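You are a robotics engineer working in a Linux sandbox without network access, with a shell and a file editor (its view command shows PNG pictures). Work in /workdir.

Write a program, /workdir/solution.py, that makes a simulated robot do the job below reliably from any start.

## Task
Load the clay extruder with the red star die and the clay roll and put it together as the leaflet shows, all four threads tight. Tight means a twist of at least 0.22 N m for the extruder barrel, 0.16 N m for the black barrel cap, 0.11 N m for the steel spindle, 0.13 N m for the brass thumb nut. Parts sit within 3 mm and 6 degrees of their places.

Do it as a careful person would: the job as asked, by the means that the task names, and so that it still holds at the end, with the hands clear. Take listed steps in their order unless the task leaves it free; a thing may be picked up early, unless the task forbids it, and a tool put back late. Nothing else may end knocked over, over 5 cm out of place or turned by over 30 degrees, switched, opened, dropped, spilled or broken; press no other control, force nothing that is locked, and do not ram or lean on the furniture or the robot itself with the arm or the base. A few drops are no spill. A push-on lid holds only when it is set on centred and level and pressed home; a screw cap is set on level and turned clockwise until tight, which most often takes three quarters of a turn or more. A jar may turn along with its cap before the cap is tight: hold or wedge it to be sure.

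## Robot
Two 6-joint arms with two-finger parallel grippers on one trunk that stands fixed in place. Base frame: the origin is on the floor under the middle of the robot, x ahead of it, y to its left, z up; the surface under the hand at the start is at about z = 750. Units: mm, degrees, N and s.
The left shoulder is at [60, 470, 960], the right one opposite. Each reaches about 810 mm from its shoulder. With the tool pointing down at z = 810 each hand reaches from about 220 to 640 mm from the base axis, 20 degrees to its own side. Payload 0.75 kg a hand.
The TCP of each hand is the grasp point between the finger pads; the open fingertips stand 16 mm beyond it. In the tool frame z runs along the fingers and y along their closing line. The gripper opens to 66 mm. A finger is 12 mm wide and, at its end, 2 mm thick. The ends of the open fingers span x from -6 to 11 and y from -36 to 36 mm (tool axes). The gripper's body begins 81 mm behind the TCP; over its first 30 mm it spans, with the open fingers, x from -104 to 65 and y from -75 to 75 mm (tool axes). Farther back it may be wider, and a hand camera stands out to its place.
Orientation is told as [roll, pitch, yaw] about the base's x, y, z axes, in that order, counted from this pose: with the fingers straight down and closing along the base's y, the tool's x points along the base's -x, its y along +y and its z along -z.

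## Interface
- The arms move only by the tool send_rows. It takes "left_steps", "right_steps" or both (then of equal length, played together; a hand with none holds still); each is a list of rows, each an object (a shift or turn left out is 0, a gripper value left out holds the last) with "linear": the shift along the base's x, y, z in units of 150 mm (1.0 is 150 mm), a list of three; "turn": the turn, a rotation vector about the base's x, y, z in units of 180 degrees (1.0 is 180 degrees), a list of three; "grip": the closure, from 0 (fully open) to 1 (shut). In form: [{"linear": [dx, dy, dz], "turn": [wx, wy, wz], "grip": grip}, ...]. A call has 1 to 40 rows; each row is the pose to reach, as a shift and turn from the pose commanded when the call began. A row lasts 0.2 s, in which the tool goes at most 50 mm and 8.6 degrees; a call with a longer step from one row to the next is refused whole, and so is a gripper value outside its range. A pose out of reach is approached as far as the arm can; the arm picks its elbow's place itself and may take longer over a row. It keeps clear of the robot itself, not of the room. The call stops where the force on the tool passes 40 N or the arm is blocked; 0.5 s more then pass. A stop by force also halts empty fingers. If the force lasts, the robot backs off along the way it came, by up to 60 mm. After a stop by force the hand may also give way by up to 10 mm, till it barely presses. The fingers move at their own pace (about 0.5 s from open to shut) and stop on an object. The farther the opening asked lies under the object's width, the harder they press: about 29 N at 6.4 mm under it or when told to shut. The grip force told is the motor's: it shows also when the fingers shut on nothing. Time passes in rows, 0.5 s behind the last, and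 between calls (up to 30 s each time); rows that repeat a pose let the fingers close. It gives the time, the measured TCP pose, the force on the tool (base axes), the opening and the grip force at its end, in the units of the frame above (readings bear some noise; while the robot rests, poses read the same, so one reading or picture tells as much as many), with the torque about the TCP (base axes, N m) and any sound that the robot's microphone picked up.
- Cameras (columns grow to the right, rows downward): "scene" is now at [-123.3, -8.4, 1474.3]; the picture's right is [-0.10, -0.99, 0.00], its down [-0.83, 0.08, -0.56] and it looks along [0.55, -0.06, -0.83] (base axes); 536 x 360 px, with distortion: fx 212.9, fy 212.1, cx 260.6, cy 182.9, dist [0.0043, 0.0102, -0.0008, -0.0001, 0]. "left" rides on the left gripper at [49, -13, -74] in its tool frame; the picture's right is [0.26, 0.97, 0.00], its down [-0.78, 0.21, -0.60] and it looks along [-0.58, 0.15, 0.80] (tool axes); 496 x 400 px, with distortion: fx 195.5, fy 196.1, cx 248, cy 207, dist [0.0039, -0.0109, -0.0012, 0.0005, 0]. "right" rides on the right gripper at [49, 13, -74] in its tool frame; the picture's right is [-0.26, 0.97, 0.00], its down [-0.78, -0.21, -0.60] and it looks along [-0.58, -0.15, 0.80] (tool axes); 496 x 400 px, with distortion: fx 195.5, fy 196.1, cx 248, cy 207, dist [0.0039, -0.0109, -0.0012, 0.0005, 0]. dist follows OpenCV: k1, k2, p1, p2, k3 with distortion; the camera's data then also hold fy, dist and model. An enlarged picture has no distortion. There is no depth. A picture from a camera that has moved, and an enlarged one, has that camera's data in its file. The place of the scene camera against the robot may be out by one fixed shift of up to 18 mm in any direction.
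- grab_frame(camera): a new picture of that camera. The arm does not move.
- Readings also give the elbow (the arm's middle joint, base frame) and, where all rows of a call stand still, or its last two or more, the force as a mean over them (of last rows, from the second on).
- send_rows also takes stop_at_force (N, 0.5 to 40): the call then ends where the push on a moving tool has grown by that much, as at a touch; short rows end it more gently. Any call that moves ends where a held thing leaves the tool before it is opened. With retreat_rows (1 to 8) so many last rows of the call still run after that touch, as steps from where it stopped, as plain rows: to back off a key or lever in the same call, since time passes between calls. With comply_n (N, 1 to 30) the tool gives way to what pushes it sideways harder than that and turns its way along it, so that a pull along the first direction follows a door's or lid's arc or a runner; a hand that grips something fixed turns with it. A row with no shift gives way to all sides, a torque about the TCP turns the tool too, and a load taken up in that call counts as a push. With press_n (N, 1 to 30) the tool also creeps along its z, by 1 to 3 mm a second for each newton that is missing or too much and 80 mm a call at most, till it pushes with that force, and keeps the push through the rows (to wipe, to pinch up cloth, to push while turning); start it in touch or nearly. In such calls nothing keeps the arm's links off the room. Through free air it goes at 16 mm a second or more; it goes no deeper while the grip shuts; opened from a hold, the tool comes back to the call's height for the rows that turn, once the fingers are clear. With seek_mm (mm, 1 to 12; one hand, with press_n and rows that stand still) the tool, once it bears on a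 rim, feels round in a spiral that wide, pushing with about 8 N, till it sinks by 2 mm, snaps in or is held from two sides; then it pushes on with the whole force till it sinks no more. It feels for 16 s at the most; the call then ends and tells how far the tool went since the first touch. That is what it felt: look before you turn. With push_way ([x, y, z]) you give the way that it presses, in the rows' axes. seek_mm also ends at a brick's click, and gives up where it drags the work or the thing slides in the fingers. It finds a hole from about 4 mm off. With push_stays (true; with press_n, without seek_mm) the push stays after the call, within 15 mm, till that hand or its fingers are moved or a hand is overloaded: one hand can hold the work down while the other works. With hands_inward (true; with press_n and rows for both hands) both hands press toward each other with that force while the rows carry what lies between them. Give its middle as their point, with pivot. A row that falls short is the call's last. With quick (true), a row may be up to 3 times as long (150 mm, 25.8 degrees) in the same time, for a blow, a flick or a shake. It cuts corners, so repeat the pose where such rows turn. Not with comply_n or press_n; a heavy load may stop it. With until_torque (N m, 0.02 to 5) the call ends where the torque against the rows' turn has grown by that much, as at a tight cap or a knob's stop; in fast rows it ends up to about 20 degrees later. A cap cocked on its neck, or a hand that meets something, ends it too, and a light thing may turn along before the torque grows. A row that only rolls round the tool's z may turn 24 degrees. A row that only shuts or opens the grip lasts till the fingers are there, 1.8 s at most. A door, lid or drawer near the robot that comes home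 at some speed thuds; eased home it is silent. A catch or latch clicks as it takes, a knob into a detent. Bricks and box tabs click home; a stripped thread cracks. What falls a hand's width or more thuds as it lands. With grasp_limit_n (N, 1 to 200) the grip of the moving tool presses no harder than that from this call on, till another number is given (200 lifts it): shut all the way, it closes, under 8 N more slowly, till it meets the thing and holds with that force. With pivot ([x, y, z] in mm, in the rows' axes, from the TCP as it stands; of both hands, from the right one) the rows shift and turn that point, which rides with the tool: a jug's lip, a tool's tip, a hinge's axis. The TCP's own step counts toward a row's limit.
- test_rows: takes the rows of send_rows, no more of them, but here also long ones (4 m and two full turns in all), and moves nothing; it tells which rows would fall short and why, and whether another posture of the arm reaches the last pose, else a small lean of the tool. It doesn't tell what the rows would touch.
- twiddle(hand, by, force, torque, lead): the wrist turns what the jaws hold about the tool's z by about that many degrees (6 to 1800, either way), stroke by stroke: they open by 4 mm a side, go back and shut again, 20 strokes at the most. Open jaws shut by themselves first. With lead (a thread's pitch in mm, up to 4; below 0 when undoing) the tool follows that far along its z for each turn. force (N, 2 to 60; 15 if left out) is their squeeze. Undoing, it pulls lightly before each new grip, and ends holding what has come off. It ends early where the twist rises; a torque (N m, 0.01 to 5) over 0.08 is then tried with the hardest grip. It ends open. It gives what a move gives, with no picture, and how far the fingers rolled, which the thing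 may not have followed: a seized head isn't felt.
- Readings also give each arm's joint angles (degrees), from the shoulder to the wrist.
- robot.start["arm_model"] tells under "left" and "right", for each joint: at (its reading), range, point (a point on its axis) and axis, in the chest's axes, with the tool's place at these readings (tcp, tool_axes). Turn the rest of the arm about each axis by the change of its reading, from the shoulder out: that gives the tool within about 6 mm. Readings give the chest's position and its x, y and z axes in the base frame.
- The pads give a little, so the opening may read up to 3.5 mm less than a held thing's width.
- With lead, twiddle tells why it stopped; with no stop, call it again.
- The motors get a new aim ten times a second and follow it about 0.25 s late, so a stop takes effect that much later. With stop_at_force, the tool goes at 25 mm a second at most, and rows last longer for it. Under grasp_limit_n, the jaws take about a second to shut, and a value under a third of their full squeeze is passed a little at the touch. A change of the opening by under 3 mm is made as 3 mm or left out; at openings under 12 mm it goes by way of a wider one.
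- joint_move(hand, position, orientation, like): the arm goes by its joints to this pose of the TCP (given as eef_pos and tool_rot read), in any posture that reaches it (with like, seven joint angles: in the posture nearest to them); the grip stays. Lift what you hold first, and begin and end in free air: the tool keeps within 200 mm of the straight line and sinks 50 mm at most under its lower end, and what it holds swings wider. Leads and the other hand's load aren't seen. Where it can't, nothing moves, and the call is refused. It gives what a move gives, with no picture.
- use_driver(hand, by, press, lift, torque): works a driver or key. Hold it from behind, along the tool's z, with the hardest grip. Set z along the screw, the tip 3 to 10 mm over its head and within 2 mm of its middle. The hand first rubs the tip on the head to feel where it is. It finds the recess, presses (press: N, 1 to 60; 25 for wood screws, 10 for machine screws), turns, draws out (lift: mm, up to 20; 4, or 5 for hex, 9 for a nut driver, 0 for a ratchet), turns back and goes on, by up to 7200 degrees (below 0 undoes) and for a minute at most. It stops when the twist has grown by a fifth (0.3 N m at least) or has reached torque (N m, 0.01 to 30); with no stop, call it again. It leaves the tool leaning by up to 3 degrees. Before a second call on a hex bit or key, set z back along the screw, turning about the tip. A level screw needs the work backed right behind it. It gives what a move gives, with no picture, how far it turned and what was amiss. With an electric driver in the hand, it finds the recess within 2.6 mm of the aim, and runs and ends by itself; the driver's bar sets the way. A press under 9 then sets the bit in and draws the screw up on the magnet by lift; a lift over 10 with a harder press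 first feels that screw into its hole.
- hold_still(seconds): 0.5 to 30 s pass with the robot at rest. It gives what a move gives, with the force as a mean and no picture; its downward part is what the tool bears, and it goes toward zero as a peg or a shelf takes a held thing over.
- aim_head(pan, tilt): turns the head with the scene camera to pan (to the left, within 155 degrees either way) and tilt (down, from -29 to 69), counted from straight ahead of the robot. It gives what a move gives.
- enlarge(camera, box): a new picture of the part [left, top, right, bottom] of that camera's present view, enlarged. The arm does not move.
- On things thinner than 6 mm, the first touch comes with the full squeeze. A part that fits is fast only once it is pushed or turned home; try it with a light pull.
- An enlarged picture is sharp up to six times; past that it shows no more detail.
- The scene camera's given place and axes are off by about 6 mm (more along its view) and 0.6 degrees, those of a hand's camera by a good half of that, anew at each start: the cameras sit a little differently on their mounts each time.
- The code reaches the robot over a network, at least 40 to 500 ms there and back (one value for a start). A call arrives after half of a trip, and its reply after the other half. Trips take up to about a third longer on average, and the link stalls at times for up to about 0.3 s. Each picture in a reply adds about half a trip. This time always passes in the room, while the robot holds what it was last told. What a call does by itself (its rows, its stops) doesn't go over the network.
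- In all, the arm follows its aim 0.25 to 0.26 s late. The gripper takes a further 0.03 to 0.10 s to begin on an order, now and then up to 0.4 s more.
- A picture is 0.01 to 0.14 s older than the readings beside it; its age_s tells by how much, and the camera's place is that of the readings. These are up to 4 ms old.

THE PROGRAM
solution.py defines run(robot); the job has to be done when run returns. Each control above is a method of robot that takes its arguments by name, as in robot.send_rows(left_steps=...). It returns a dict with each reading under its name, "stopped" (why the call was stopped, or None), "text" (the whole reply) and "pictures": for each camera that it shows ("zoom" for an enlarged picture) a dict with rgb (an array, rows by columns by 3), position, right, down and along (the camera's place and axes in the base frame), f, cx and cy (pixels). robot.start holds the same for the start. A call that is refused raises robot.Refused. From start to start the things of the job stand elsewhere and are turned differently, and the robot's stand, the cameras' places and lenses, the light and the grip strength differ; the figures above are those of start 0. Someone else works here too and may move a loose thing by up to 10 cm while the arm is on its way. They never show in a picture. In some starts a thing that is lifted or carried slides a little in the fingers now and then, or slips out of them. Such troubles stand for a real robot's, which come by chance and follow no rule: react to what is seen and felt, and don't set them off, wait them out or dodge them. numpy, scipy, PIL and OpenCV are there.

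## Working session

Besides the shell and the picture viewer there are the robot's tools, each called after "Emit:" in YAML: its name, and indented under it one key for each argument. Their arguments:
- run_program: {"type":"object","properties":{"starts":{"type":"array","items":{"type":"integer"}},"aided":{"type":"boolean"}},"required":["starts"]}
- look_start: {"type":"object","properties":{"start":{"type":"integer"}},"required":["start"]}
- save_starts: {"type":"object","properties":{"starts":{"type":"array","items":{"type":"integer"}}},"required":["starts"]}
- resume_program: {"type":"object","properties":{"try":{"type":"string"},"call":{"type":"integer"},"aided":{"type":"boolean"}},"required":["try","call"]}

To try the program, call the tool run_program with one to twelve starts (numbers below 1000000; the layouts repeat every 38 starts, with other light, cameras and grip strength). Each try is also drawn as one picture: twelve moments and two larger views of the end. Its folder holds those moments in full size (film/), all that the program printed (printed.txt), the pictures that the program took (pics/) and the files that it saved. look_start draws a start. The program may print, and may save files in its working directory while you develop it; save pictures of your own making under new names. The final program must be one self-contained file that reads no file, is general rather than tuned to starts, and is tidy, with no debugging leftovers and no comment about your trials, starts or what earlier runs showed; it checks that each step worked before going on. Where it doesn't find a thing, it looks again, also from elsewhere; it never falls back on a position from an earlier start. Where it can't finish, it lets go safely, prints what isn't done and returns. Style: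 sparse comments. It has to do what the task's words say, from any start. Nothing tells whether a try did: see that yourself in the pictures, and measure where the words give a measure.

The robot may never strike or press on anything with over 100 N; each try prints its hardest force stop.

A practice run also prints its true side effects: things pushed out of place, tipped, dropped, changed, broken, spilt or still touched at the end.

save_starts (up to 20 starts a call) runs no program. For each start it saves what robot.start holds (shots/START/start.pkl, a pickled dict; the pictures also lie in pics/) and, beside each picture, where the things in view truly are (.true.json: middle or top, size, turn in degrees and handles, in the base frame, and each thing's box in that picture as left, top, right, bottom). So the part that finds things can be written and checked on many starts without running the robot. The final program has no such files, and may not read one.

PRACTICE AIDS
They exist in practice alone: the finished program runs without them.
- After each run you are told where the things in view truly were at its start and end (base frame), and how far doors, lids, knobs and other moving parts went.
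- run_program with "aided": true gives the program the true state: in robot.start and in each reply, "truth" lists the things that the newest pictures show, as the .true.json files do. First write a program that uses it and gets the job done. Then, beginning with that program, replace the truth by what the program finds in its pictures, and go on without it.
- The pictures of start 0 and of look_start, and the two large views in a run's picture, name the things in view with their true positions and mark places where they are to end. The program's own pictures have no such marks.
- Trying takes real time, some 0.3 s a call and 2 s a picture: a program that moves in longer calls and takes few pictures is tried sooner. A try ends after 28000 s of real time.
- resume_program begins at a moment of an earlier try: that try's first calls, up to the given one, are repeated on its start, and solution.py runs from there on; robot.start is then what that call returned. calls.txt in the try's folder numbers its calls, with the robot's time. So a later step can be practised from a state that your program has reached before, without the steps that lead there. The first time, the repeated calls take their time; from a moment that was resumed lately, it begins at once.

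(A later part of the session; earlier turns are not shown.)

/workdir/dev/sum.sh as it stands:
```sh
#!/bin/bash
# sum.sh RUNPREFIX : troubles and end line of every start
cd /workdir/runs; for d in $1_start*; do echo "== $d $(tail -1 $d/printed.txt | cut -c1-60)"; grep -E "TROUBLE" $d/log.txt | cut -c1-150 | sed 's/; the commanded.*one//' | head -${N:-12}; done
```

Emit:
run_program:
  starts: [22,25,27,59,60,61,62,63,64,66,67,96]
  aided: true

```text
start 22: the program ran to its end; ended at 1530 s after 985 calls; force stops 0; side effects: none; picture: runs/055_start22/film.png
truly, at the start (base frame, mm): extruder stand middle [486.0, -23.0, 797.0], turned -19.0 degrees; red star die middle [444.0, 401.0, 769.0], turned 7.0 degrees; red clay roll middle [435.0, 148.0, 788.0], turned 135.0 degrees; brass piston middle [307.0, 190.0, 772.0], turned 7.0 degrees; orange handle bar middle [330.0, -74.0, 766.0], turned -112.0 degrees; white catch slide middle [332.0, 84.0, 768.0], turned -1.0 degrees; extruder barrel middle [518.0, 330.0, 783.0], turned 127.0 degrees; black barrel cap middle [582.0, -258.0, 780.0], turned -171.0 degrees; steel spindle middle [498.0, -212.0, 775.0], turned 151.0 degrees; brass thumb nut middle [413.0, -174.0, 766.0], turned -140.0 degrees; blue round die middle [335.0, 244.0, 769.0], turned -91.0 degrees; yellow square die middle [337.0, 394.0, 769.0], turned -91.0 degrees; extruder ware board middle [427.0, 83.0, 763.0], turned -91.0 degrees; extruder leaflet middle [732.0, 74.0, 883.0], turned -93.0 degrees
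truly, at the end (base frame, mm): extruder stand middle [491.0, -17.0, 797.0], turned -19.0 degrees; orange handle bar middle [491.0, -17.0, 979.0], turned -117.0 degrees; white catch slide middle [488.0, -32.0, 780.0], turned -19.0 degrees; extruder barrel middle [491.0, -17.0, 868.0], turned 146.0 degrees; black barrel cap middle [491.0, -17.0, 923.0], turned 153.0 degrees; steel spindle middle [491.0, -17.0, 960.0], turned -122.0 degrees; brass thumb nut middle [491.0, -17.0, 991.0], turned -62.0 degrees; yellow square die middle [338.0, 396.0, 769.0], turned -91.0 degrees; blue round die middle [336.0, 246.0, 769.0], turned -91.0 degrees
Setback: the right arm: stopped in row 24 (right hand): the held thing left the tool; the commanded pose is now the measured one.
The extruder is loaded and put together.

start 25: the program ran to its end; ended at 1437 s after 903 calls; force stops 0; side effects: none; picture: runs/055_start25/film.png
truly, at the start (base frame, mm): extruder stand middle [550.0, 30.0, 797.0], turned -90.0 degrees; red star die middle [610.0, 259.0, 769.0], turned -25.0 degrees; red clay roll middle [609.0, -89.0, 788.0], turned -24.0 degrees; brass piston middle [320.0, 151.0, 767.0], turned -40.0 degrees; orange handle bar middle [507.0, -256.0, 766.0], turned -155.0 degrees; white catch slide middle [548.0, 163.0, 768.0], turned -101.0 degrees; extruder barrel middle [428.0, 123.0, 783.0], turned -4.0 degrees; black barrel cap middle [646.0, -254.0, 780.0], turned 174.0 degrees; steel spindle middle [337.0, -68.0, 775.0], turned -171.0 degrees; brass thumb nut middle [337.0, 96.0, 766.0], turned 37.0 degrees; blue round die middle [395.0, 190.0, 769.0], turned -90.0 degrees; extruder ware board middle [490.0, 30.0, 763.0], turned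 -90.0 degrees; yellow square die middle [395.0, 340.0, 769.0], turned -90.0 degrees
truly, at the end (base frame, mm): extruder stand middle [567.0, 28.0, 797.0], turned -94.0 degrees; orange handle bar middle [567.0, 28.0, 979.0], turned 143.0 degrees; white catch slide middle [551.0, 30.0, 780.0], turned -96.0 degrees; extruder barrel middle [567.0, 28.0, 868.0], turned 151.0 degrees; black barrel cap middle [567.0, 28.0, 923.0], turned 159.0 degrees; steel spindle middle [567.0, 28.0, 960.0], turned -124.0 degrees; brass thumb nut middle [567.0, 28.0, 991.0], turned -39.0 degrees; yellow square die middle [397.0, 339.0, 769.0], turned -90.0 degrees; blue round die middle [397.0, 189.0, 769.0], turned -90.0 degrees
Setback: the spindle is not between the fingers.
The extruder is loaded and put together.

start 27: the program ran to its end; ended at 1576 s after 1136 calls; force stops 0; side effects: none; picture: runs/055_start27/film.png
truly, at the start (base frame, mm): extruder stand middle [559.0, 0.0, 797.0], turned 89.0 degrees; red star die middle [364.0, 227.0, 769.0], turned -1.0 degrees; red clay roll middle [566.0, 258.0, 788.0], turned -162.0 degrees; brass piston middle [505.0, 329.0, 772.0], turned -150.0 degrees; orange handle bar middle [314.0, -149.0, 760.0], turned 90.0 degrees; white catch slide middle [348.0, 5.0, 768.0], turned 85.0 degrees; extruder barrel middle [402.0, -108.0, 783.0], turned 5.0 degrees; black barrel cap middle [532.0, -128.0, 780.0], turned -54.0 degrees; steel spindle middle [644.0, -301.0, 775.0], turned 14.0 degrees; brass thumb nut middle [329.0, -242.0, 766.0], turned 92.0 degrees; blue round die middle [389.0, 174.0, 769.0], turned -90.0 degrees; extruder ware board middle [485.0, 14.0, 763.0], turned -90.0 degrees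; yellow square die middle [389.0, 324.0, 769.0], turned -90.0 degrees
truly, at the end (base frame, mm): extruder stand middle [559.0, 3.0, 797.0], turned 91.0 degrees; orange handle bar middle [559.0, 3.0, 979.0], turned 81.0 degrees; white catch slide middle [575.0, -3.0, 783.0], turned 91.0 degrees; extruder barrel middle [559.0, 3.0, 868.0], turned -122.0 degrees; black barrel cap middle [559.0, 3.0, 923.0], turned -99.0 degrees; steel spindle middle [559.0, 3.0, 960.0], turned -97.0 degrees; brass thumb nut middle [559.0, 3.0, 991.0], turned 91.0 degrees; yellow square die middle [413.0, 316.0, 769.0], turned -90.0 degrees; blue round die middle [412.0, 166.0, 769.0], turned -90.0 degrees
Setback: the catch slide is not seated.
Setback: the catch slide is not seated.
Setback: neither hand can take the catch slide.
Setback: neither hand can take the catch slide.
Setback: neither hand can take the catch slide.
Setback: neither hand can take the catch slide.
Setback: neither hand can take the catch slide.
Setback: neither hand can take the catch slide.
Setback: neither hand can take the catch slide.
Stopped, because neither hand can take the catch slide. Not done: catch slide.

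start 59: the program ran to its end; ended at 1422 s after 899 calls; force stops 0; side effects: none; picture: runs/055_start59/film.png
truly, at the start (base frame, mm): extruder stand middle [517.0, -26.0, 797.0], turned -179.0 degrees; red star die middle [623.0, 218.0, 760.0], turned -62.0 degrees; red clay roll middle [473.0, 294.0, 788.0], turned -3.0 degrees; brass piston middle [548.0, 242.0, 772.0], turned 124.0 degrees; orange handle bar middle [551.0, -187.0, 766.0], turned 108.0 degrees; white catch slide middle [396.0, -241.0, 768.0], turned -178.0 degrees; extruder barrel middle [561.0, 117.0, 783.0], turned 20.0 degrees; black barrel cap middle [486.0, -305.0, 780.0], turned -68.0 degrees; steel spindle middle [622.0, -283.0, 765.0], turned 118.0 degrees; brass thumb nut middle [553.0, -378.0, 766.0], turned 171.0 degrees; blue round die middle [354.0, 125.0, 769.0], turned -91.0 degrees; yellow square die middle [355.0, 275.0, 769.0], turned -91.0 degrees; extruder ware board middle [447.0, -36.0, 763.0], turned -91.0 degrees
truly, at the end (base frame, mm): extruder stand middle [518.0, -26.0, 797.0], turned 180.0 degrees; red star die middle [519.0, -26.0, 835.0], turned -96.0 degrees; red clay roll middle [519.0, -26.0, 872.0], turned 82.0 degrees; brass piston middle [518.0, -25.0, 912.0], turned -178.0 degrees; orange handle bar middle [518.0, -25.0, 979.0], turned 66.0 degrees; white catch slide middle [520.0, -11.0, 780.0], turned 180.0 degrees; extruder barrel middle [518.0, -26.0, 868.0], turned -167.0 degrees; black barrel cap middle [518.0, -26.0, 923.0], turned -165.0 degrees; steel spindle middle [518.0, -26.0, 960.0], turned -25.0 degrees; brass thumb nut middle [518.0, -26.0, 991.0], turned 110.0 degrees; yellow square die middle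 [356.0, 276.0, 769.0], turned -91.0 degrees; blue round die middle [354.0, 126.0, 769.0], turned -91.0 degrees
Setback: the spindle is not where it was.
The extruder is loaded and put together.

start 60: the program ran to its end; ended at 1512 s after 954 calls; force stops 1, the hardest at 40 N; side effects: none; picture: runs/055_start60/film.png
truly, at the start (base frame, mm): extruder stand middle [486.0, -23.0, 797.0], turned -19.0 degrees; red star die middle [444.0, 401.0, 769.0], turned 7.0 degrees; red clay roll middle [435.0, 148.0, 788.0], turned 135.0 degrees; brass piston middle [307.0, 190.0, 772.0], turned 7.0 degrees; orange handle bar middle [330.0, -74.0, 766.0], turned -112.0 degrees; white catch slide middle [332.0, 84.0, 768.0], turned -1.0 degrees; extruder barrel middle [518.0, 330.0, 783.0], turned 127.0 degrees; black barrel cap middle [582.0, -258.0, 780.0], turned -171.0 degrees; steel spindle middle [498.0, -212.0, 775.0], turned 151.0 degrees; brass thumb nut middle [413.0, -174.0, 766.0], turned -140.0 degrees; blue round die middle [335.0, 244.0, 769.0], turned -91.0 degrees; extruder ware board middle [427.0, 83.0, 763.0], turned -91.0 degrees; yellow square die middle [337.0, 394.0, 769.0], turned -91.0 degrees; extruder leaflet middle [732.0, 74.0, 883.0], turned -93.0 degrees
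truly, at the end (base frame, mm): extruder stand middle [493.0, -16.0, 797.0], turned -19.0 degrees; orange handle bar middle [493.0, -16.0, 979.0], turned -117.0 degrees; white catch slide middle [489.0, -31.0, 780.0], turned -20.0 degrees; extruder barrel middle [493.0, -16.0, 868.0], turned 142.0 degrees; black barrel cap middle [493.0, -16.0, 923.0], turned 145.0 degrees; steel spindle middle [493.0, -16.0, 960.0], turned -121.0 degrees; brass thumb nut middle [493.0, -16.0, 991.0], turned -45.0 degrees; yellow square die middle [339.0, 397.0, 769.0], turned -91.0 degrees; blue round die middle [337.0, 247.0, 769.0], turned -91.0 degrees
Setback: the thumb nut is not between the fingers.
Setback: the right arm: stopped in row 2 (right hand): the held thing left the tool; the commanded pose is now the measured one.
Setback: the right arm: stopped in row 8 (right hand): the force on the tool passed its limit at 40 N (the readings are from after the stop); the commanded pose is now the measured one.
The extruder is loaded and put together.

start 61: the program ran to its end; ended at 1571 s after 1112 calls; force stops 0; side effects: none; picture: runs/055_start61/film.png
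truly, at the start (base frame, mm): extruder stand middle [510.0, -82.0, 797.0], turned 88.0 degrees; red star die middle [288.0, 176.0, 769.0], turned -98.0 degrees; red clay roll middle [548.0, 162.0, 788.0], turned -10.0 degrees; brass piston middle [397.0, 193.0, 772.0], turned -164.0 degrees; orange handle bar middle [302.0, -29.0, 766.0], turned -123.0 degrees; white catch slide middle [413.0, -398.0, 768.0], turned 89.0 degrees; extruder barrel middle [424.0, 65.0, 783.0], turned -151.0 degrees; black barrel cap middle [558.0, -391.0, 780.0], turned 18.0 degrees; steel spindle middle [387.0, -283.0, 775.0], turned -42.0 degrees; brass thumb nut middle [290.0, -170.0, 766.0], turned -33.0 degrees; blue round die middle [345.0, 90.0, 769.0], turned -90.0 degrees; extruder ware board middle [440.0, -70.0, 763.0], turned -90.0 degrees; yellow square die middle [345.0, 240.0, 769.0], turned -90.0 degrees; extruder leaflet middle [724.0, -15.0, 883.0], turned -90.0 degrees
truly, at the end (base frame, mm): extruder stand middle [524.0, -83.0, 797.0], turned 84.0 degrees; red clay roll middle [524.0, -82.0, 872.0], turned 44.0 degrees; brass piston middle [524.0, -83.0, 912.0], turned -173.0 degrees; orange handle bar middle [524.0, -83.0, 979.0], turned -111.0 degrees; white catch slide middle [539.0, -84.0, 780.0], turned 86.0 degrees; extruder barrel middle [524.0, -83.0, 868.0], turned -132.0 degrees; black barrel cap middle [524.0, -83.0, 923.0], turned 37.0 degrees; steel spindle middle [524.0, -83.0, 960.0], turned 155.0 degrees; brass thumb nut middle [524.0, -83.0, 991.0], turned 89.0 degrees; yellow square die middle [348.0, 240.0, 769.0], turned -90.0 degrees
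Setback: the catch slide is not seated.
Setback: the catch slide cannot be put in place as it is held.
The extruder is loaded and put together.

start 62: the program ran to its end; ended at 1523 s after 913 calls; force stops 0; side effects: none; picture: runs/055_start62/film.png
truly, at the start (base frame, mm): extruder stand middle [553.0, -48.0, 797.0], turned -90.0 degrees; red star die middle [586.0, 235.0, 769.0], turned -131.0 degrees; red clay roll middle [603.0, 116.0, 788.0], turned 31.0 degrees; brass piston middle [516.0, 295.0, 772.0], turned -13.0 degrees; orange handle bar middle [339.0, -148.0, 766.0], turned -127.0 degrees; white catch slide middle [402.0, 49.0, 768.0], turned -173.0 degrees; extruder barrel middle [330.0, 167.0, 778.0], turned 110.0 degrees; black barrel cap middle [613.0, -362.0, 780.0], turned -135.0 degrees; steel spindle middle [491.0, -318.0, 775.0], turned 20.0 degrees; brass thumb nut middle [527.0, -232.0, 766.0], turned -7.0 degrees; blue round die middle [396.0, 139.0, 769.0], turned -91.0 degrees; yellow square die middle [395.0, 290.0, 769.0], turned -90.0 degrees; extruder ware board middle [490.0, -20.0, 763.0], turned -90.0 degrees
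truly, at the end (base frame, mm): extruder stand middle [555.0, -47.0, 797.0], turned -91.0 degrees; red star die middle [555.0, -47.0, 835.0], turned 136.0 degrees; red clay roll middle [555.0, -47.0, 872.0], turned -33.0 degrees; brass piston middle [555.0, -47.0, 912.0], turned -36.0 degrees; orange handle bar middle [555.0, -47.0, 979.0], turned 32.0 degrees; white catch slide middle [540.0, -46.0, 780.0], turned 89.0 degrees; extruder barrel middle [555.0, -47.0, 868.0], turned 35.0 degrees; black barrel cap middle [555.0, -47.0, 923.0], turned -43.0 degrees; steel spindle middle [555.0, -47.0, 960.0], turned -152.0 degrees; brass thumb nut middle [555.0, -47.0, 991.0], turned 102.0 degrees; yellow square die middle [396.0, 290.0, 769.0], turned -90.0 degrees; blue round die middle [397.0, 140.0, 769.0], turned -91.0 degrees
Setback: the left arm: stopped in row 7 (left hand): the held thing left the tool; the commanded pose is now the measured one.
Setback: the left arm: stopped in row 6 (left hand): the held thing left the tool; the commanded pose is now the measured one.
The extruder is loaded and put together.

start 63: the program ran to its end; ended at 1362 s after 862 calls; force stops 0; side effects: none; picture: runs/055_start63/film.png
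truly, at the start (base frame, mm): extruder stand middle [550.0, 30.0, 797.0], turned -90.0 degrees; red star die middle [610.0, 259.0, 769.0], turned -25.0 degrees; red clay roll middle [609.0, -89.0, 788.0], turned -24.0 degrees; brass piston middle [320.0, 151.0, 767.0], turned -40.0 degrees; orange handle bar middle [507.0, -256.0, 766.0], turned -155.0 degrees; white catch slide middle [548.0, 163.0, 768.0], turned -101.0 degrees; extruder barrel middle [428.0, 123.0, 783.0], turned -4.0 degrees; black barrel cap middle [646.0, -254.0, 780.0], turned 174.0 degrees; steel spindle middle [337.0, -68.0, 775.0], turned -171.0 degrees; brass thumb nut middle [337.0, 96.0, 766.0], turned 37.0 degrees; blue round die middle [395.0, 190.0, 769.0], turned -90.0 degrees; extruder ware board middle [490.0, 30.0, 763.0], turned -90.0 degrees; yellow square die middle [395.0, 340.0, 769.0], turned -90.0 degrees
truly, at the end (base frame, mm): extruder stand middle [557.0, 24.0, 797.0], turned -89.0 degrees; orange handle bar middle [557.0, 24.0, 979.0], turned -119.0 degrees; white catch slide middle [543.0, 22.0, 780.0], turned -89.0 degrees; extruder barrel middle [557.0, 24.0, 868.0], turned 105.0 degrees; black barrel cap middle [557.0, 24.0, 923.0], turned 161.0 degrees; steel spindle middle [557.0, 24.0, 960.0], turned -124.0 degrees; brass thumb nut middle [557.0, 24.0, 991.0], turned 42.0 degrees; yellow square die middle [397.0, 338.0, 769.0], turned -90.0 degrees; blue round die middle [397.0, 188.0, 769.0], turned -90.0 degrees
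The extruder is loaded and put together.

start 64: the program ran to its end; ended at 1389 s after 903 calls; force stops 0; side effects: none; picture: runs/055_start64/film.png
truly, at the start (base frame, mm): extruder stand middle [500.0, 30.0, 797.0], turned -90.0 degrees; red star die middle [452.0, 147.0, 769.0], turned 158.0 degrees; red clay roll middle [477.0, 331.0, 788.0], turned 173.0 degrees; brass piston middle [281.0, 151.0, 772.0], turned -81.0 degrees; orange handle bar middle [378.0, -217.0, 766.0], turned -155.0 degrees; white catch slide middle [351.0, 269.0, 768.0], turned -96.0 degrees; extruder barrel middle [459.0, 233.0, 783.0], turned 172.0 degrees; black barrel cap middle [502.0, -116.0, 780.0], turned 102.0 degrees; steel spindle middle [567.0, -326.0, 775.0], turned -170.0 degrees; brass thumb nut middle [263.0, -155.0, 756.0], turned 178.0 degrees; blue round die middle [345.0, 190.0, 769.0], turned -90.0 degrees; yellow square die middle [345.0, 340.0, 769.0], turned -90.0 degrees; extruder ware board middle [440.0, 30.0, 763.0], turned -90.0 degrees
truly, at the end (base frame, mm): extruder stand middle [502.0, 29.0, 797.0], turned -90.0 degrees; orange handle bar middle [502.0, 29.0, 979.0], turned -141.0 degrees; white catch slide middle [487.0, 29.0, 780.0], turned 88.0 degrees; extruder barrel middle [502.0, 29.0, 868.0], turned 145.0 degrees; black barrel cap middle [502.0, 29.0, 923.0], turned 55.0 degrees; steel spindle middle [502.0, 29.0, 960.0], turned -146.0 degrees; brass thumb nut middle [502.0, 29.0, 991.0], turned 31.0 degrees; yellow square die middle [346.0, 340.0, 769.0], turned -90.0 degrees; blue round die middle [346.0, 190.0, 769.0], turned -90.0 degrees
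Setback: the left arm: stopped in row 5 (left hand): the held thing left the tool; the commanded pose is now the measured one.
Setback: the barrel cap is not where it was.
The extruder is loaded and put together.

start 66: the program ran to its end; ended at 1613 s after 923 calls; force stops 0; side effects: none; picture: runs/055_start66/film.png
truly, at the start (base frame, mm): extruder stand middle [550.0, -20.0, 797.0], turned -90.0 degrees; red star die middle [616.0, 159.0, 769.0], turned -50.0 degrees; red clay roll middle [374.0, 84.0, 788.0], turned 84.0 degrees; brass piston middle [415.0, 229.0, 772.0], turned -5.0 degrees; orange handle bar middle [496.0, -317.0, 766.0], turned 146.0 degrees; white catch slide middle [354.0, -52.0, 768.0], turned 44.0 degrees; extruder barrel middle [546.0, 134.0, 783.0], turned -11.0 degrees; black barrel cap middle [667.0, -349.0, 776.0], turned -110.0 degrees; steel spindle middle [345.0, -257.0, 775.0], turned 16.0 degrees; brass thumb nut middle [595.0, -344.0, 766.0], turned 179.0 degrees; blue round die middle [395.0, 140.0, 769.0], turned -90.0 degrees; yellow square die middle [395.0, 290.0, 769.0], turned -90.0 degrees; extruder ware board middle [490.0, -20.0, 763.0], turned -90.0 degrees
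truly, at the end (base frame, mm): extruder stand middle [556.0, -15.0, 797.0], turned -90.0 degrees; orange handle bar middle [556.0, -15.0, 979.0], turned -150.0 degrees; white catch slide middle [541.0, -15.0, 780.0], turned -89.0 degrees; extruder barrel middle [556.0, -15.0, 868.0], turned 141.0 degrees; black barrel cap middle [556.0, -15.0, 923.0], turned -86.0 degrees; steel spindle middle [556.0, -15.0, 960.0], turned -153.0 degrees; brass thumb nut middle [556.0, -15.0, 991.0], turned 134.0 degrees; yellow square die middle [397.0, 291.0, 769.0], turned -90.0 degrees; blue round die middle [397.0, 141.0, 769.0], turned -90.0 degrees
Setback: the left arm: stopped in row 7 (left hand): the held thing left the tool; the commanded pose is now the measured one.
Setback: the right arm: stopped in row 4 (right hand): the held thing left the tool; the commanded pose is now the measured one.
The extruder is loaded and put together.

start 67: the program ran to its end; ended at 1339 s after 808 calls; force stops 0; side effects: none; picture: runs/055_start67/film.png
truly, at the start (base frame, mm): extruder stand middle [500.0, 80.0, 797.0], turned -90.0 degrees; red star die middle [429.0, 343.0, 769.0], turned 73.0 degrees; red clay roll middle [540.0, 362.0, 788.0], turned -11.0 degrees; brass piston middle [462.0, 423.0, 772.0], turned -2.0 degrees; orange handle bar middle [300.0, -116.0, 766.0], turned 50.0 degrees; white catch slide middle [366.0, 21.0, 768.0], turned 18.0 degrees; extruder barrel middle [499.0, 240.0, 783.0], turned 94.0 degrees; black barrel cap middle [625.0, -219.0, 770.0], turned -39.0 degrees; steel spindle middle [429.0, -76.0, 775.0], turned 68.0 degrees; brass thumb nut middle [355.0, 172.0, 766.0], turned 170.0 degrees; blue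 round die middle [345.0, 240.0, 769.0], turned -90.0 degrees; extruder ware board middle [440.0, 80.0, 763.0], turned -90.0 degrees; yellow square die middle [345.0, 390.0, 769.0], turned -90.0 degrees
truly, at the end (base frame, mm): extruder stand middle [500.0, 80.0, 797.0], turned -90.0 degrees; orange handle bar middle [500.0, 80.0, 979.0], turned 99.0 degrees; white catch slide middle [486.0, 79.0, 780.0], turned 90.0 degrees; extruder barrel middle [500.0, 80.0, 868.0], turned 148.0 degrees; black barrel cap middle [500.0, 80.0, 923.0], turned -50.0 degrees; steel spindle middle [500.0, 80.0, 960.0], turned -170.0 degrees; brass thumb nut middle [500.0, 80.0, 991.0], turned -71.0 degrees; yellow square die middle [345.0, 390.0, 769.0], turned -90.0 degrees; blue round die middle [345.0, 240.0, 769.0], turned -90.0 degrees
The extruder is loaded and put together.

start 96: the program ran to its end; ended at 1418 s after 861 calls; force stops 0; side effects: none; picture: runs/055_start96/film.png
truly, at the start (base frame, mm): extruder stand middle [550.0, -20.0, 797.0], turned -90.0 degrees; red star die middle [609.0, 270.0, 769.0], turned -10.0 degrees; red clay roll middle [383.0, 225.0, 788.0], turned 117.0 degrees; brass piston middle [586.0, 211.0, 772.0], turned 28.0 degrees; orange handle bar middle [462.0, -328.0, 766.0], turned -67.0 degrees; white catch slide middle [327.0, -165.0, 767.0], turned 2.0 degrees; extruder barrel middle [382.0, -7.0, 783.0], turned 174.0 degrees; black barrel cap middle [542.0, -313.0, 780.0], turned 80.0 degrees; steel spindle middle [667.0, -298.0, 765.0], turned -152.0 degrees; brass thumb nut middle [365.0, -82.0, 766.0], turned 8.0 degrees; blue round die middle [395.0, 140.0, 769.0], turned -90.0 degrees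; extruder ware board middle [490.0, -20.0, 763.0], turned -90.0 degrees; yellow square die middle [395.0, 290.0, 769.0], turned -90.0 degrees
truly, at the end (base frame, mm): extruder stand middle [551.0, -19.0, 797.0], turned -90.0 degrees; red star die middle [551.0, -18.0, 835.0], turned -98.0 degrees; red clay roll middle [551.0, -19.0, 872.0], turned 62.0 degrees; brass piston middle [551.0, -19.0, 912.0], turned 77.0 degrees; orange handle bar middle [551.0, -18.0, 979.0], turned -134.0 degrees; white catch slide middle [537.0, -17.0, 780.0], turned -90.0 degrees; extruder barrel middle [551.0, -19.0, 868.0], turned 151.0 degrees; black barrel cap middle [551.0, -19.0, 923.0], turned -2.0 degrees; steel spindle middle [551.0, -19.0, 960.0], turned -132.0 degrees; brass thumb nut middle [551.0, -19.0, 991.0], turned -96.0 degrees; yellow square die middle [395.0, 291.0, 769.0], turned -90.0 degrees; blue round die middle [395.0, 141.0, 769.0], turned -90.0 degrees
The extruder is loaded and put together.
```

```bash
cd /workdir/runs; du -sh 04[0-9]_* 2>/dev/null | sort -h | tail -3; for d in 0[0-3][0-9]_start* 04[0-5]_start*; do rm -rf $d/pics $d/v[0-9]*.jpg; done; df -h /workdir | tail -1; cd ../dev; ./sum.sh 055; awk '/SAVED nut/{f=1} f' ../runs/055_start27/log.txt | grep -v settle | cut -c1-200 | head -90
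```

```text
365M	046_start130
383M	043_start130
437M	041_start127
/dev/vda        252G   44G   38G  54% /
== 055_start22 The extruder is loaded and put together.
742|1295 TROUBLE the right arm: stopped in row 24 (right hand): the held thing left the tool screw/follow/
== 055_start25 The extruder is loaded and put together.
516|796 TROUBLE the spindle is not between the fingers screw Trouble
== 055_start27 Stopped, because neither hand can take the catch slide. Not 
921|1423 TROUBLE the catch slide is not seated inspect Trouble
1015|1528 TROUBLE the catch slide is not seated inspect Trouble
1031|1528 TROUBLE neither hand can take the catch slide fetch/scrape_clear Trouble
1047|1528 TROUBLE neither hand can take the catch slide fetch/scrape_clear Trouble
1063|1528 TROUBLE neither hand can take the catch slide fetch/scrape_clear Trouble
1079|1528 TROUBLE neither hand can take the catch slide fetch/scrape_clear Trouble
1095|1528 TROUBLE neither hand can take the catch slide fetch/scrape_clear Trouble
1111|1528 TROUBLE neither hand can take the catch slide fetch/scrape_clear Trouble
1127|1528 TROUBLE neither hand can take the catch slide fetch/scrape_clear Trouble
== 055_start59 The extruder is loaded and put together.
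470|688 TROUBLE the spindle is not where it was fetch/pick/sight Trouble
== 055_start60 The extruder is loaded and put together.
733|1250 TROUBLE the thumb nut is not between the fingers screw Trouble
734|1252 TROUBLE the right arm: stopped in row 2 (right hand): the held thing left the tool let_go/relax/f
852|1399 TROUBLE the right arm: stopped in row 8 (right hand): the force on the tool passed its limit at 40 N (the readings are from after the stop); 
== 055_start61 The extruder is loaded and put together.
834|1229 TROUBLE the catch slide is not seated inspect Trouble
948|1405 TROUBLE the catch slide cannot be put in place as it is held put_in/bring/placing Trouble
== 055_start62 The extruder is loaded and put together.
169|237 TROUBLE the left arm: stopped in row 7 (left hand): the held thing left the tool fetch/pick/lift/b
202|276 TROUBLE the left arm: stopped in row 6 (left hand): the held thing left the tool fetch/pick/lift/b
== 055_start63 The extruder is loaded and put together.
== 055_start64 The extruder is loaded and put together.
252|374 TROUBLE the left arm: stopped in row 5 (left hand): the held thing left the tool fetch/pick/lift/b
395|519 TROUBLE the barrel cap is not where it was fetch/pick/sight Trouble
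== 055_start66 The extruder is loaded and put together.
328|522 TROUBLE the left arm: stopped in row 7 (left hand): the held thing left the tool fetch/pick/lift/b
578|1014 TROUBLE the right arm: stopped in row 4 (right hand): the held thing left the tool screw/follow/c
== 055_start67 The extruder is loaded and put together.
== 055_start96 The extruder is loaded and put together.
813|1313 SAVED nut
814|1313 look v86 stand 0.84 [-0.  0. -0.] [ 0.  -0.   0.1]
814|1313 absent catch slide 0.0
survey sta0.90 die1.25 die1.21 sli1.05
822|1313 plan catch slide 44.38 36.44 left 0 [-0.  0. 20.] [339.   5. 780.]
826|1325 look v88 catch slide 1.0 [-0.2  2.  -0.1] [ 0.6 -0.3  1.3]
830|1330 shut 52.8 33.4
831|1332 lift 1.27
834|1335 look v89 catch slide 1.0 [ 0.2 -1.3 -0.1] [ 0.1 -0.7 -0.6]
837|1338 look v90 catch slide 0.95 [-0.8 -0.2 -0.4] [ 0.5 -0.9 -0.1]
survey sta0.89 die1.25 die1.21 sli1.19
851|1348 plan catch slide 38.5 36.44 left -52 [-53.46   0.    21.74] None
854|1354 look v92 stand 0.78 [-0.  -0.1  0.4] [-0.3 -0.7  0.8]
854|1354 stop 0.756505
859|1361 look v93 catch slide 0.96 [-0.7  2.1 -0. ] [ 0.9 -2.4 -0.9]
865|1368 shut 52.8 32.5
866|1370 lift 0.8
869|1372 look v94 catch slide 0.72 [-0.6  0.2  0.5] [ 2.5 -0.9  1.8]
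871|1374 look v95 catch slide 0.84 wide [ 1.8 -0.5  2.1]
871|1374 placing 16.31 [ 66.65  49.68  75.79 -65.    51.19 107.34]
880|1382 look v96 catch slide 0.83 [-0.  -0.1 -0.1] [ 0.1  0.4 -0.2]
880|1382 short 0.0
888|1392 over [-2.09  0.14 12.62] [ 0.06 -0.53  0.14]
889|1394 down 0 [0.8  0.74 6.88] [-0.16 -0.24 -0.09] [-9.6 12.7  4. ]
890|1395 down 0 [1.7  0.43 1.27] [ 0.03 -0.12  0.14] [-8.7 14.7  5. ]
891|1396 down 0 [ 1.15 -0.17  0.82] [-0.02 -0.34 -0.14] [-8.1 13.9  4.7]
895|1402 slide 4 1.34 [  1.1  -20.76  13.13] [ 11.  -15.8  -7.2] T(20,0) z12-28 yaw89 tilt0
897|1404 slide 8 5.09 [  0.75 -17.03  13.46] [  8.6 -13.8  -7.2] T(16,-1) z12-28 yaw90 tilt0
899|1407 slide 12 7.29 [  0.13 -14.91  13.65] [  9.9 -11.5  -5.5] T(14,-1) z12-28 yaw89 tilt0
901|1409 slide 16 7.12 [  1.93 -15.03  14.14] [ 13.6 -17.4  -8.3] T(14,1) z12-29 yaw89 tilt0
903|1412 slide 20 7.58 [  1.9  -14.7   16.22] [ 17.4 -17.3  -9.4] T(14,1) z14-31 yaw89 tilt0
905|1413 rest [-0.44  1.02  1.44] 0.42 T(14,0) z12-28 yaw90 tilt0
survey sta0.90 die1.25 die1.23
920|1423 look v98 stand 0.86 [ 0.1 -0.   0. ] [-0.6  0.1  0. ]
921|1423 inspect catch slide 0.9908788 [6. 1. 0.] 0.0 T(14,0) z12-28 yaw90 tilt0
921|1423 TROUBLE the catch slide is not seated inspect Trouble
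survey sta0.90 die1.25 die1.21 sta0.92 die1.25 die1.21
937|1423 plan catch slide 41.59 37.44 left -52 [-53.46   0.    21.74] None
941|1438 look v101 stand 0.85 [0.  0.1 0.2] [-0.4 -0.1 -0.1]
945|1441 look v102 catch slide 0.99 [-0.1  0.2  0.6] [ 0.6  1.3 -0.3]
953|1451 shut 52.8 32.9
954|1454 lift 0.8
957|1456 look v103 catch slide 0.7 [-0.  -0.8  0. ] [-0.2 -0.1  0.2]
959|1458 look v104 catch slide 0.78 wide [-0.4 -0.9 -0.6]
959|1458 placing 18.05 [ 66.53  49.12  76.57 -65.56  51.04 108.24]
963|1461 look v105 catch slide 0.75 [-0.2  1.1 -0. ] [-0.5 -0.3 -0.8]
965|1463 look v106 catch slide 0.81 wide [-0.8 -1.3 -0.7]
965|1463 short 0.0
974|1476 over [-10.96  -7.93   7.85] [-0.6   0.71 -0.9 ]
975|1477 down 0 [-8.53 -8.21  5.81] [ 0.04  0.08 -0.5 ] [-21.2  18.2  10.4]
976|1478 down 0 [-7.76 -8.36  5.99] [-0.18 -0.27 -0.32] [-15.2   7.    9.5]
977|1482 down 1 [-5.63 -8.16  3.47] [-0.58 -0.01 -0.99] [-13.4  14.7   4.1]
978|1483 down 0 [-0.5  -1.46  3.82] [-0.55 -0.32  0.4 ] [-19.5  19.5  11.6]
979|1487 down 1 [-1.08 -3.02  3.56] [-0.63 -0.1  -0.28] [-16.1  16.8   6. ]
980|1492 down 2 [-0.42 -3.39  3.77] [-0.31 -0.15  0.02] [-15.7  17.5   6.1]
981|1497 down 3 [-0.15 -2.63  3.7 ] [-0.74 -0.33 -0.44] [-14.8  17.5   6.8]
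985|1502 slide 4 0.82 [ -9.18 -16.99  16.53] [  8.4 -16.   -5.8] T(28,-11) z12-34 yaw91 tilt7
987|1505 slide 8 1.02 [ -3.36 -16.78  16.32] [ 10.2 -15.6  -0.2] T(27,-5) z12-34 yaw91 tilt7
989|1507 slide 12 3.22 [ -0.32 -14.68  16.46] [  8.2 -13.    0.8] T(25,-2) z12-34 yaw91 tilt7
991|1510 slide 16 5.59 [  0.21 -12.33  16.38] [  9.5 -13.2  -0.5] T(23,-1) z12-34 yaw92 tilt7
993|1512 slide 20 9.82 [ 0.12 -8.16 16.43] [ 10.2 -14.8  -0.2] T(19,-1) z12-34 yaw92 tilt7
995|1515 slide 24 13.79 [ 0.64 -4.09 16.45] [  8.2 -12.8  -2.3] T(15,0) z12-34 yaw92 tilt7
997|1518 slide 28 14.46 [ 2.23 -3.53 17.  ] [ 12.2 -13.7  -2. ] T(15,1) z12-35 yaw91 tilt6
999|1519 rest [-9.88 -4.75  4.24] 0.56 T(16,-6) z12-34 yaw91 tilt7
survey sta0.54[29] die1.00[23] die0.98[23]
1014|1528 look v108 stand 0.69 [ 0.  -0.   0.3] [-4.8  4.1 -0. ]
1015|1528 inspect catch slide 0.9720108 [-6.61  1.05  0.  ] 6.0 T(16,-6) z12-34 yaw91 tilt6
1015|1528 TROUBLE the catch slide is not seated inspect Trouble
survey sta0.54[28] die1.25[23] die1.23[23] sta0.58[28] die1.25[23] die1.23[23]
1031|1528 plan catch slide inf 38.45 None
1031|1528 TROUBLE neither hand can take the catch slide fetch/scrape_clear Trouble
survey sta0.56[27] die1.25[23] die1.23[23] sta0.58[26] die1.25[23] die1.23[23]
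1047|1528 plan catch slide inf 38.43 None
1047|1528 TROUBLE neither hand can take the catch slide fetch/scrape_clear Trouble
survey sta0.74[25] die1.25[23] die1.23[23] sta0.75[25] die1.25[23] die1.23[23]
1063|1528 plan catch slide inf 36.43 None
1063|1528 TROUBLE neither hand can take the catch slide fetch/scrape_clear Trouble
survey sta0.74[25] die1.25[23] die1.23[23] sta0.71[25] die1.25[23] die1.23[23]
1079|1528 plan catch slide inf 36.44 None
1079|1528 TROUBLE neither hand can take the catch slide fetch/scrape_clear Trouble
survey sta0.75[25] die1.25[23] die1.23[23] sta0.74[25] die1.25[23] die1.23[23]
1095|1528 plan catch slide inf 36.43 None
1095|1528 TROUBLE neither hand can take the catch slide fetch/scrape_clear Trouble
survey sta0.77[25] die1.25[23] die1.23[23] sta0.75[25] die1.25[23] die1.23[23]
1111|1528 plan catch slide inf 36.43 None
1111|1528 TROUBLE neither hand can take the catch slide fetch/scrape_clear Trouble
survey sta0.77[25] die1.25[23] die1.23[23] sta0.75[25] die1.25[23] die1.23[23]
1127|1528 plan catch slide inf 36.43 None
1127|1528 TROUBLE neither hand can take the catch slide fetch/scrape_clear Trouble
1136|1528 END unseen T(0,0) z62-155 yaw-122 tilt0 unseen unseen T(0,0) z143-183 yaw-99 tilt0 T(0,0) z165-236 yaw-97 tilt0 T(0,0) z213-225 yaw81 tilt0 T(0,0) z225-238 yaw91 tilt0 T(16,-6) z12-34 yaw91 
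```

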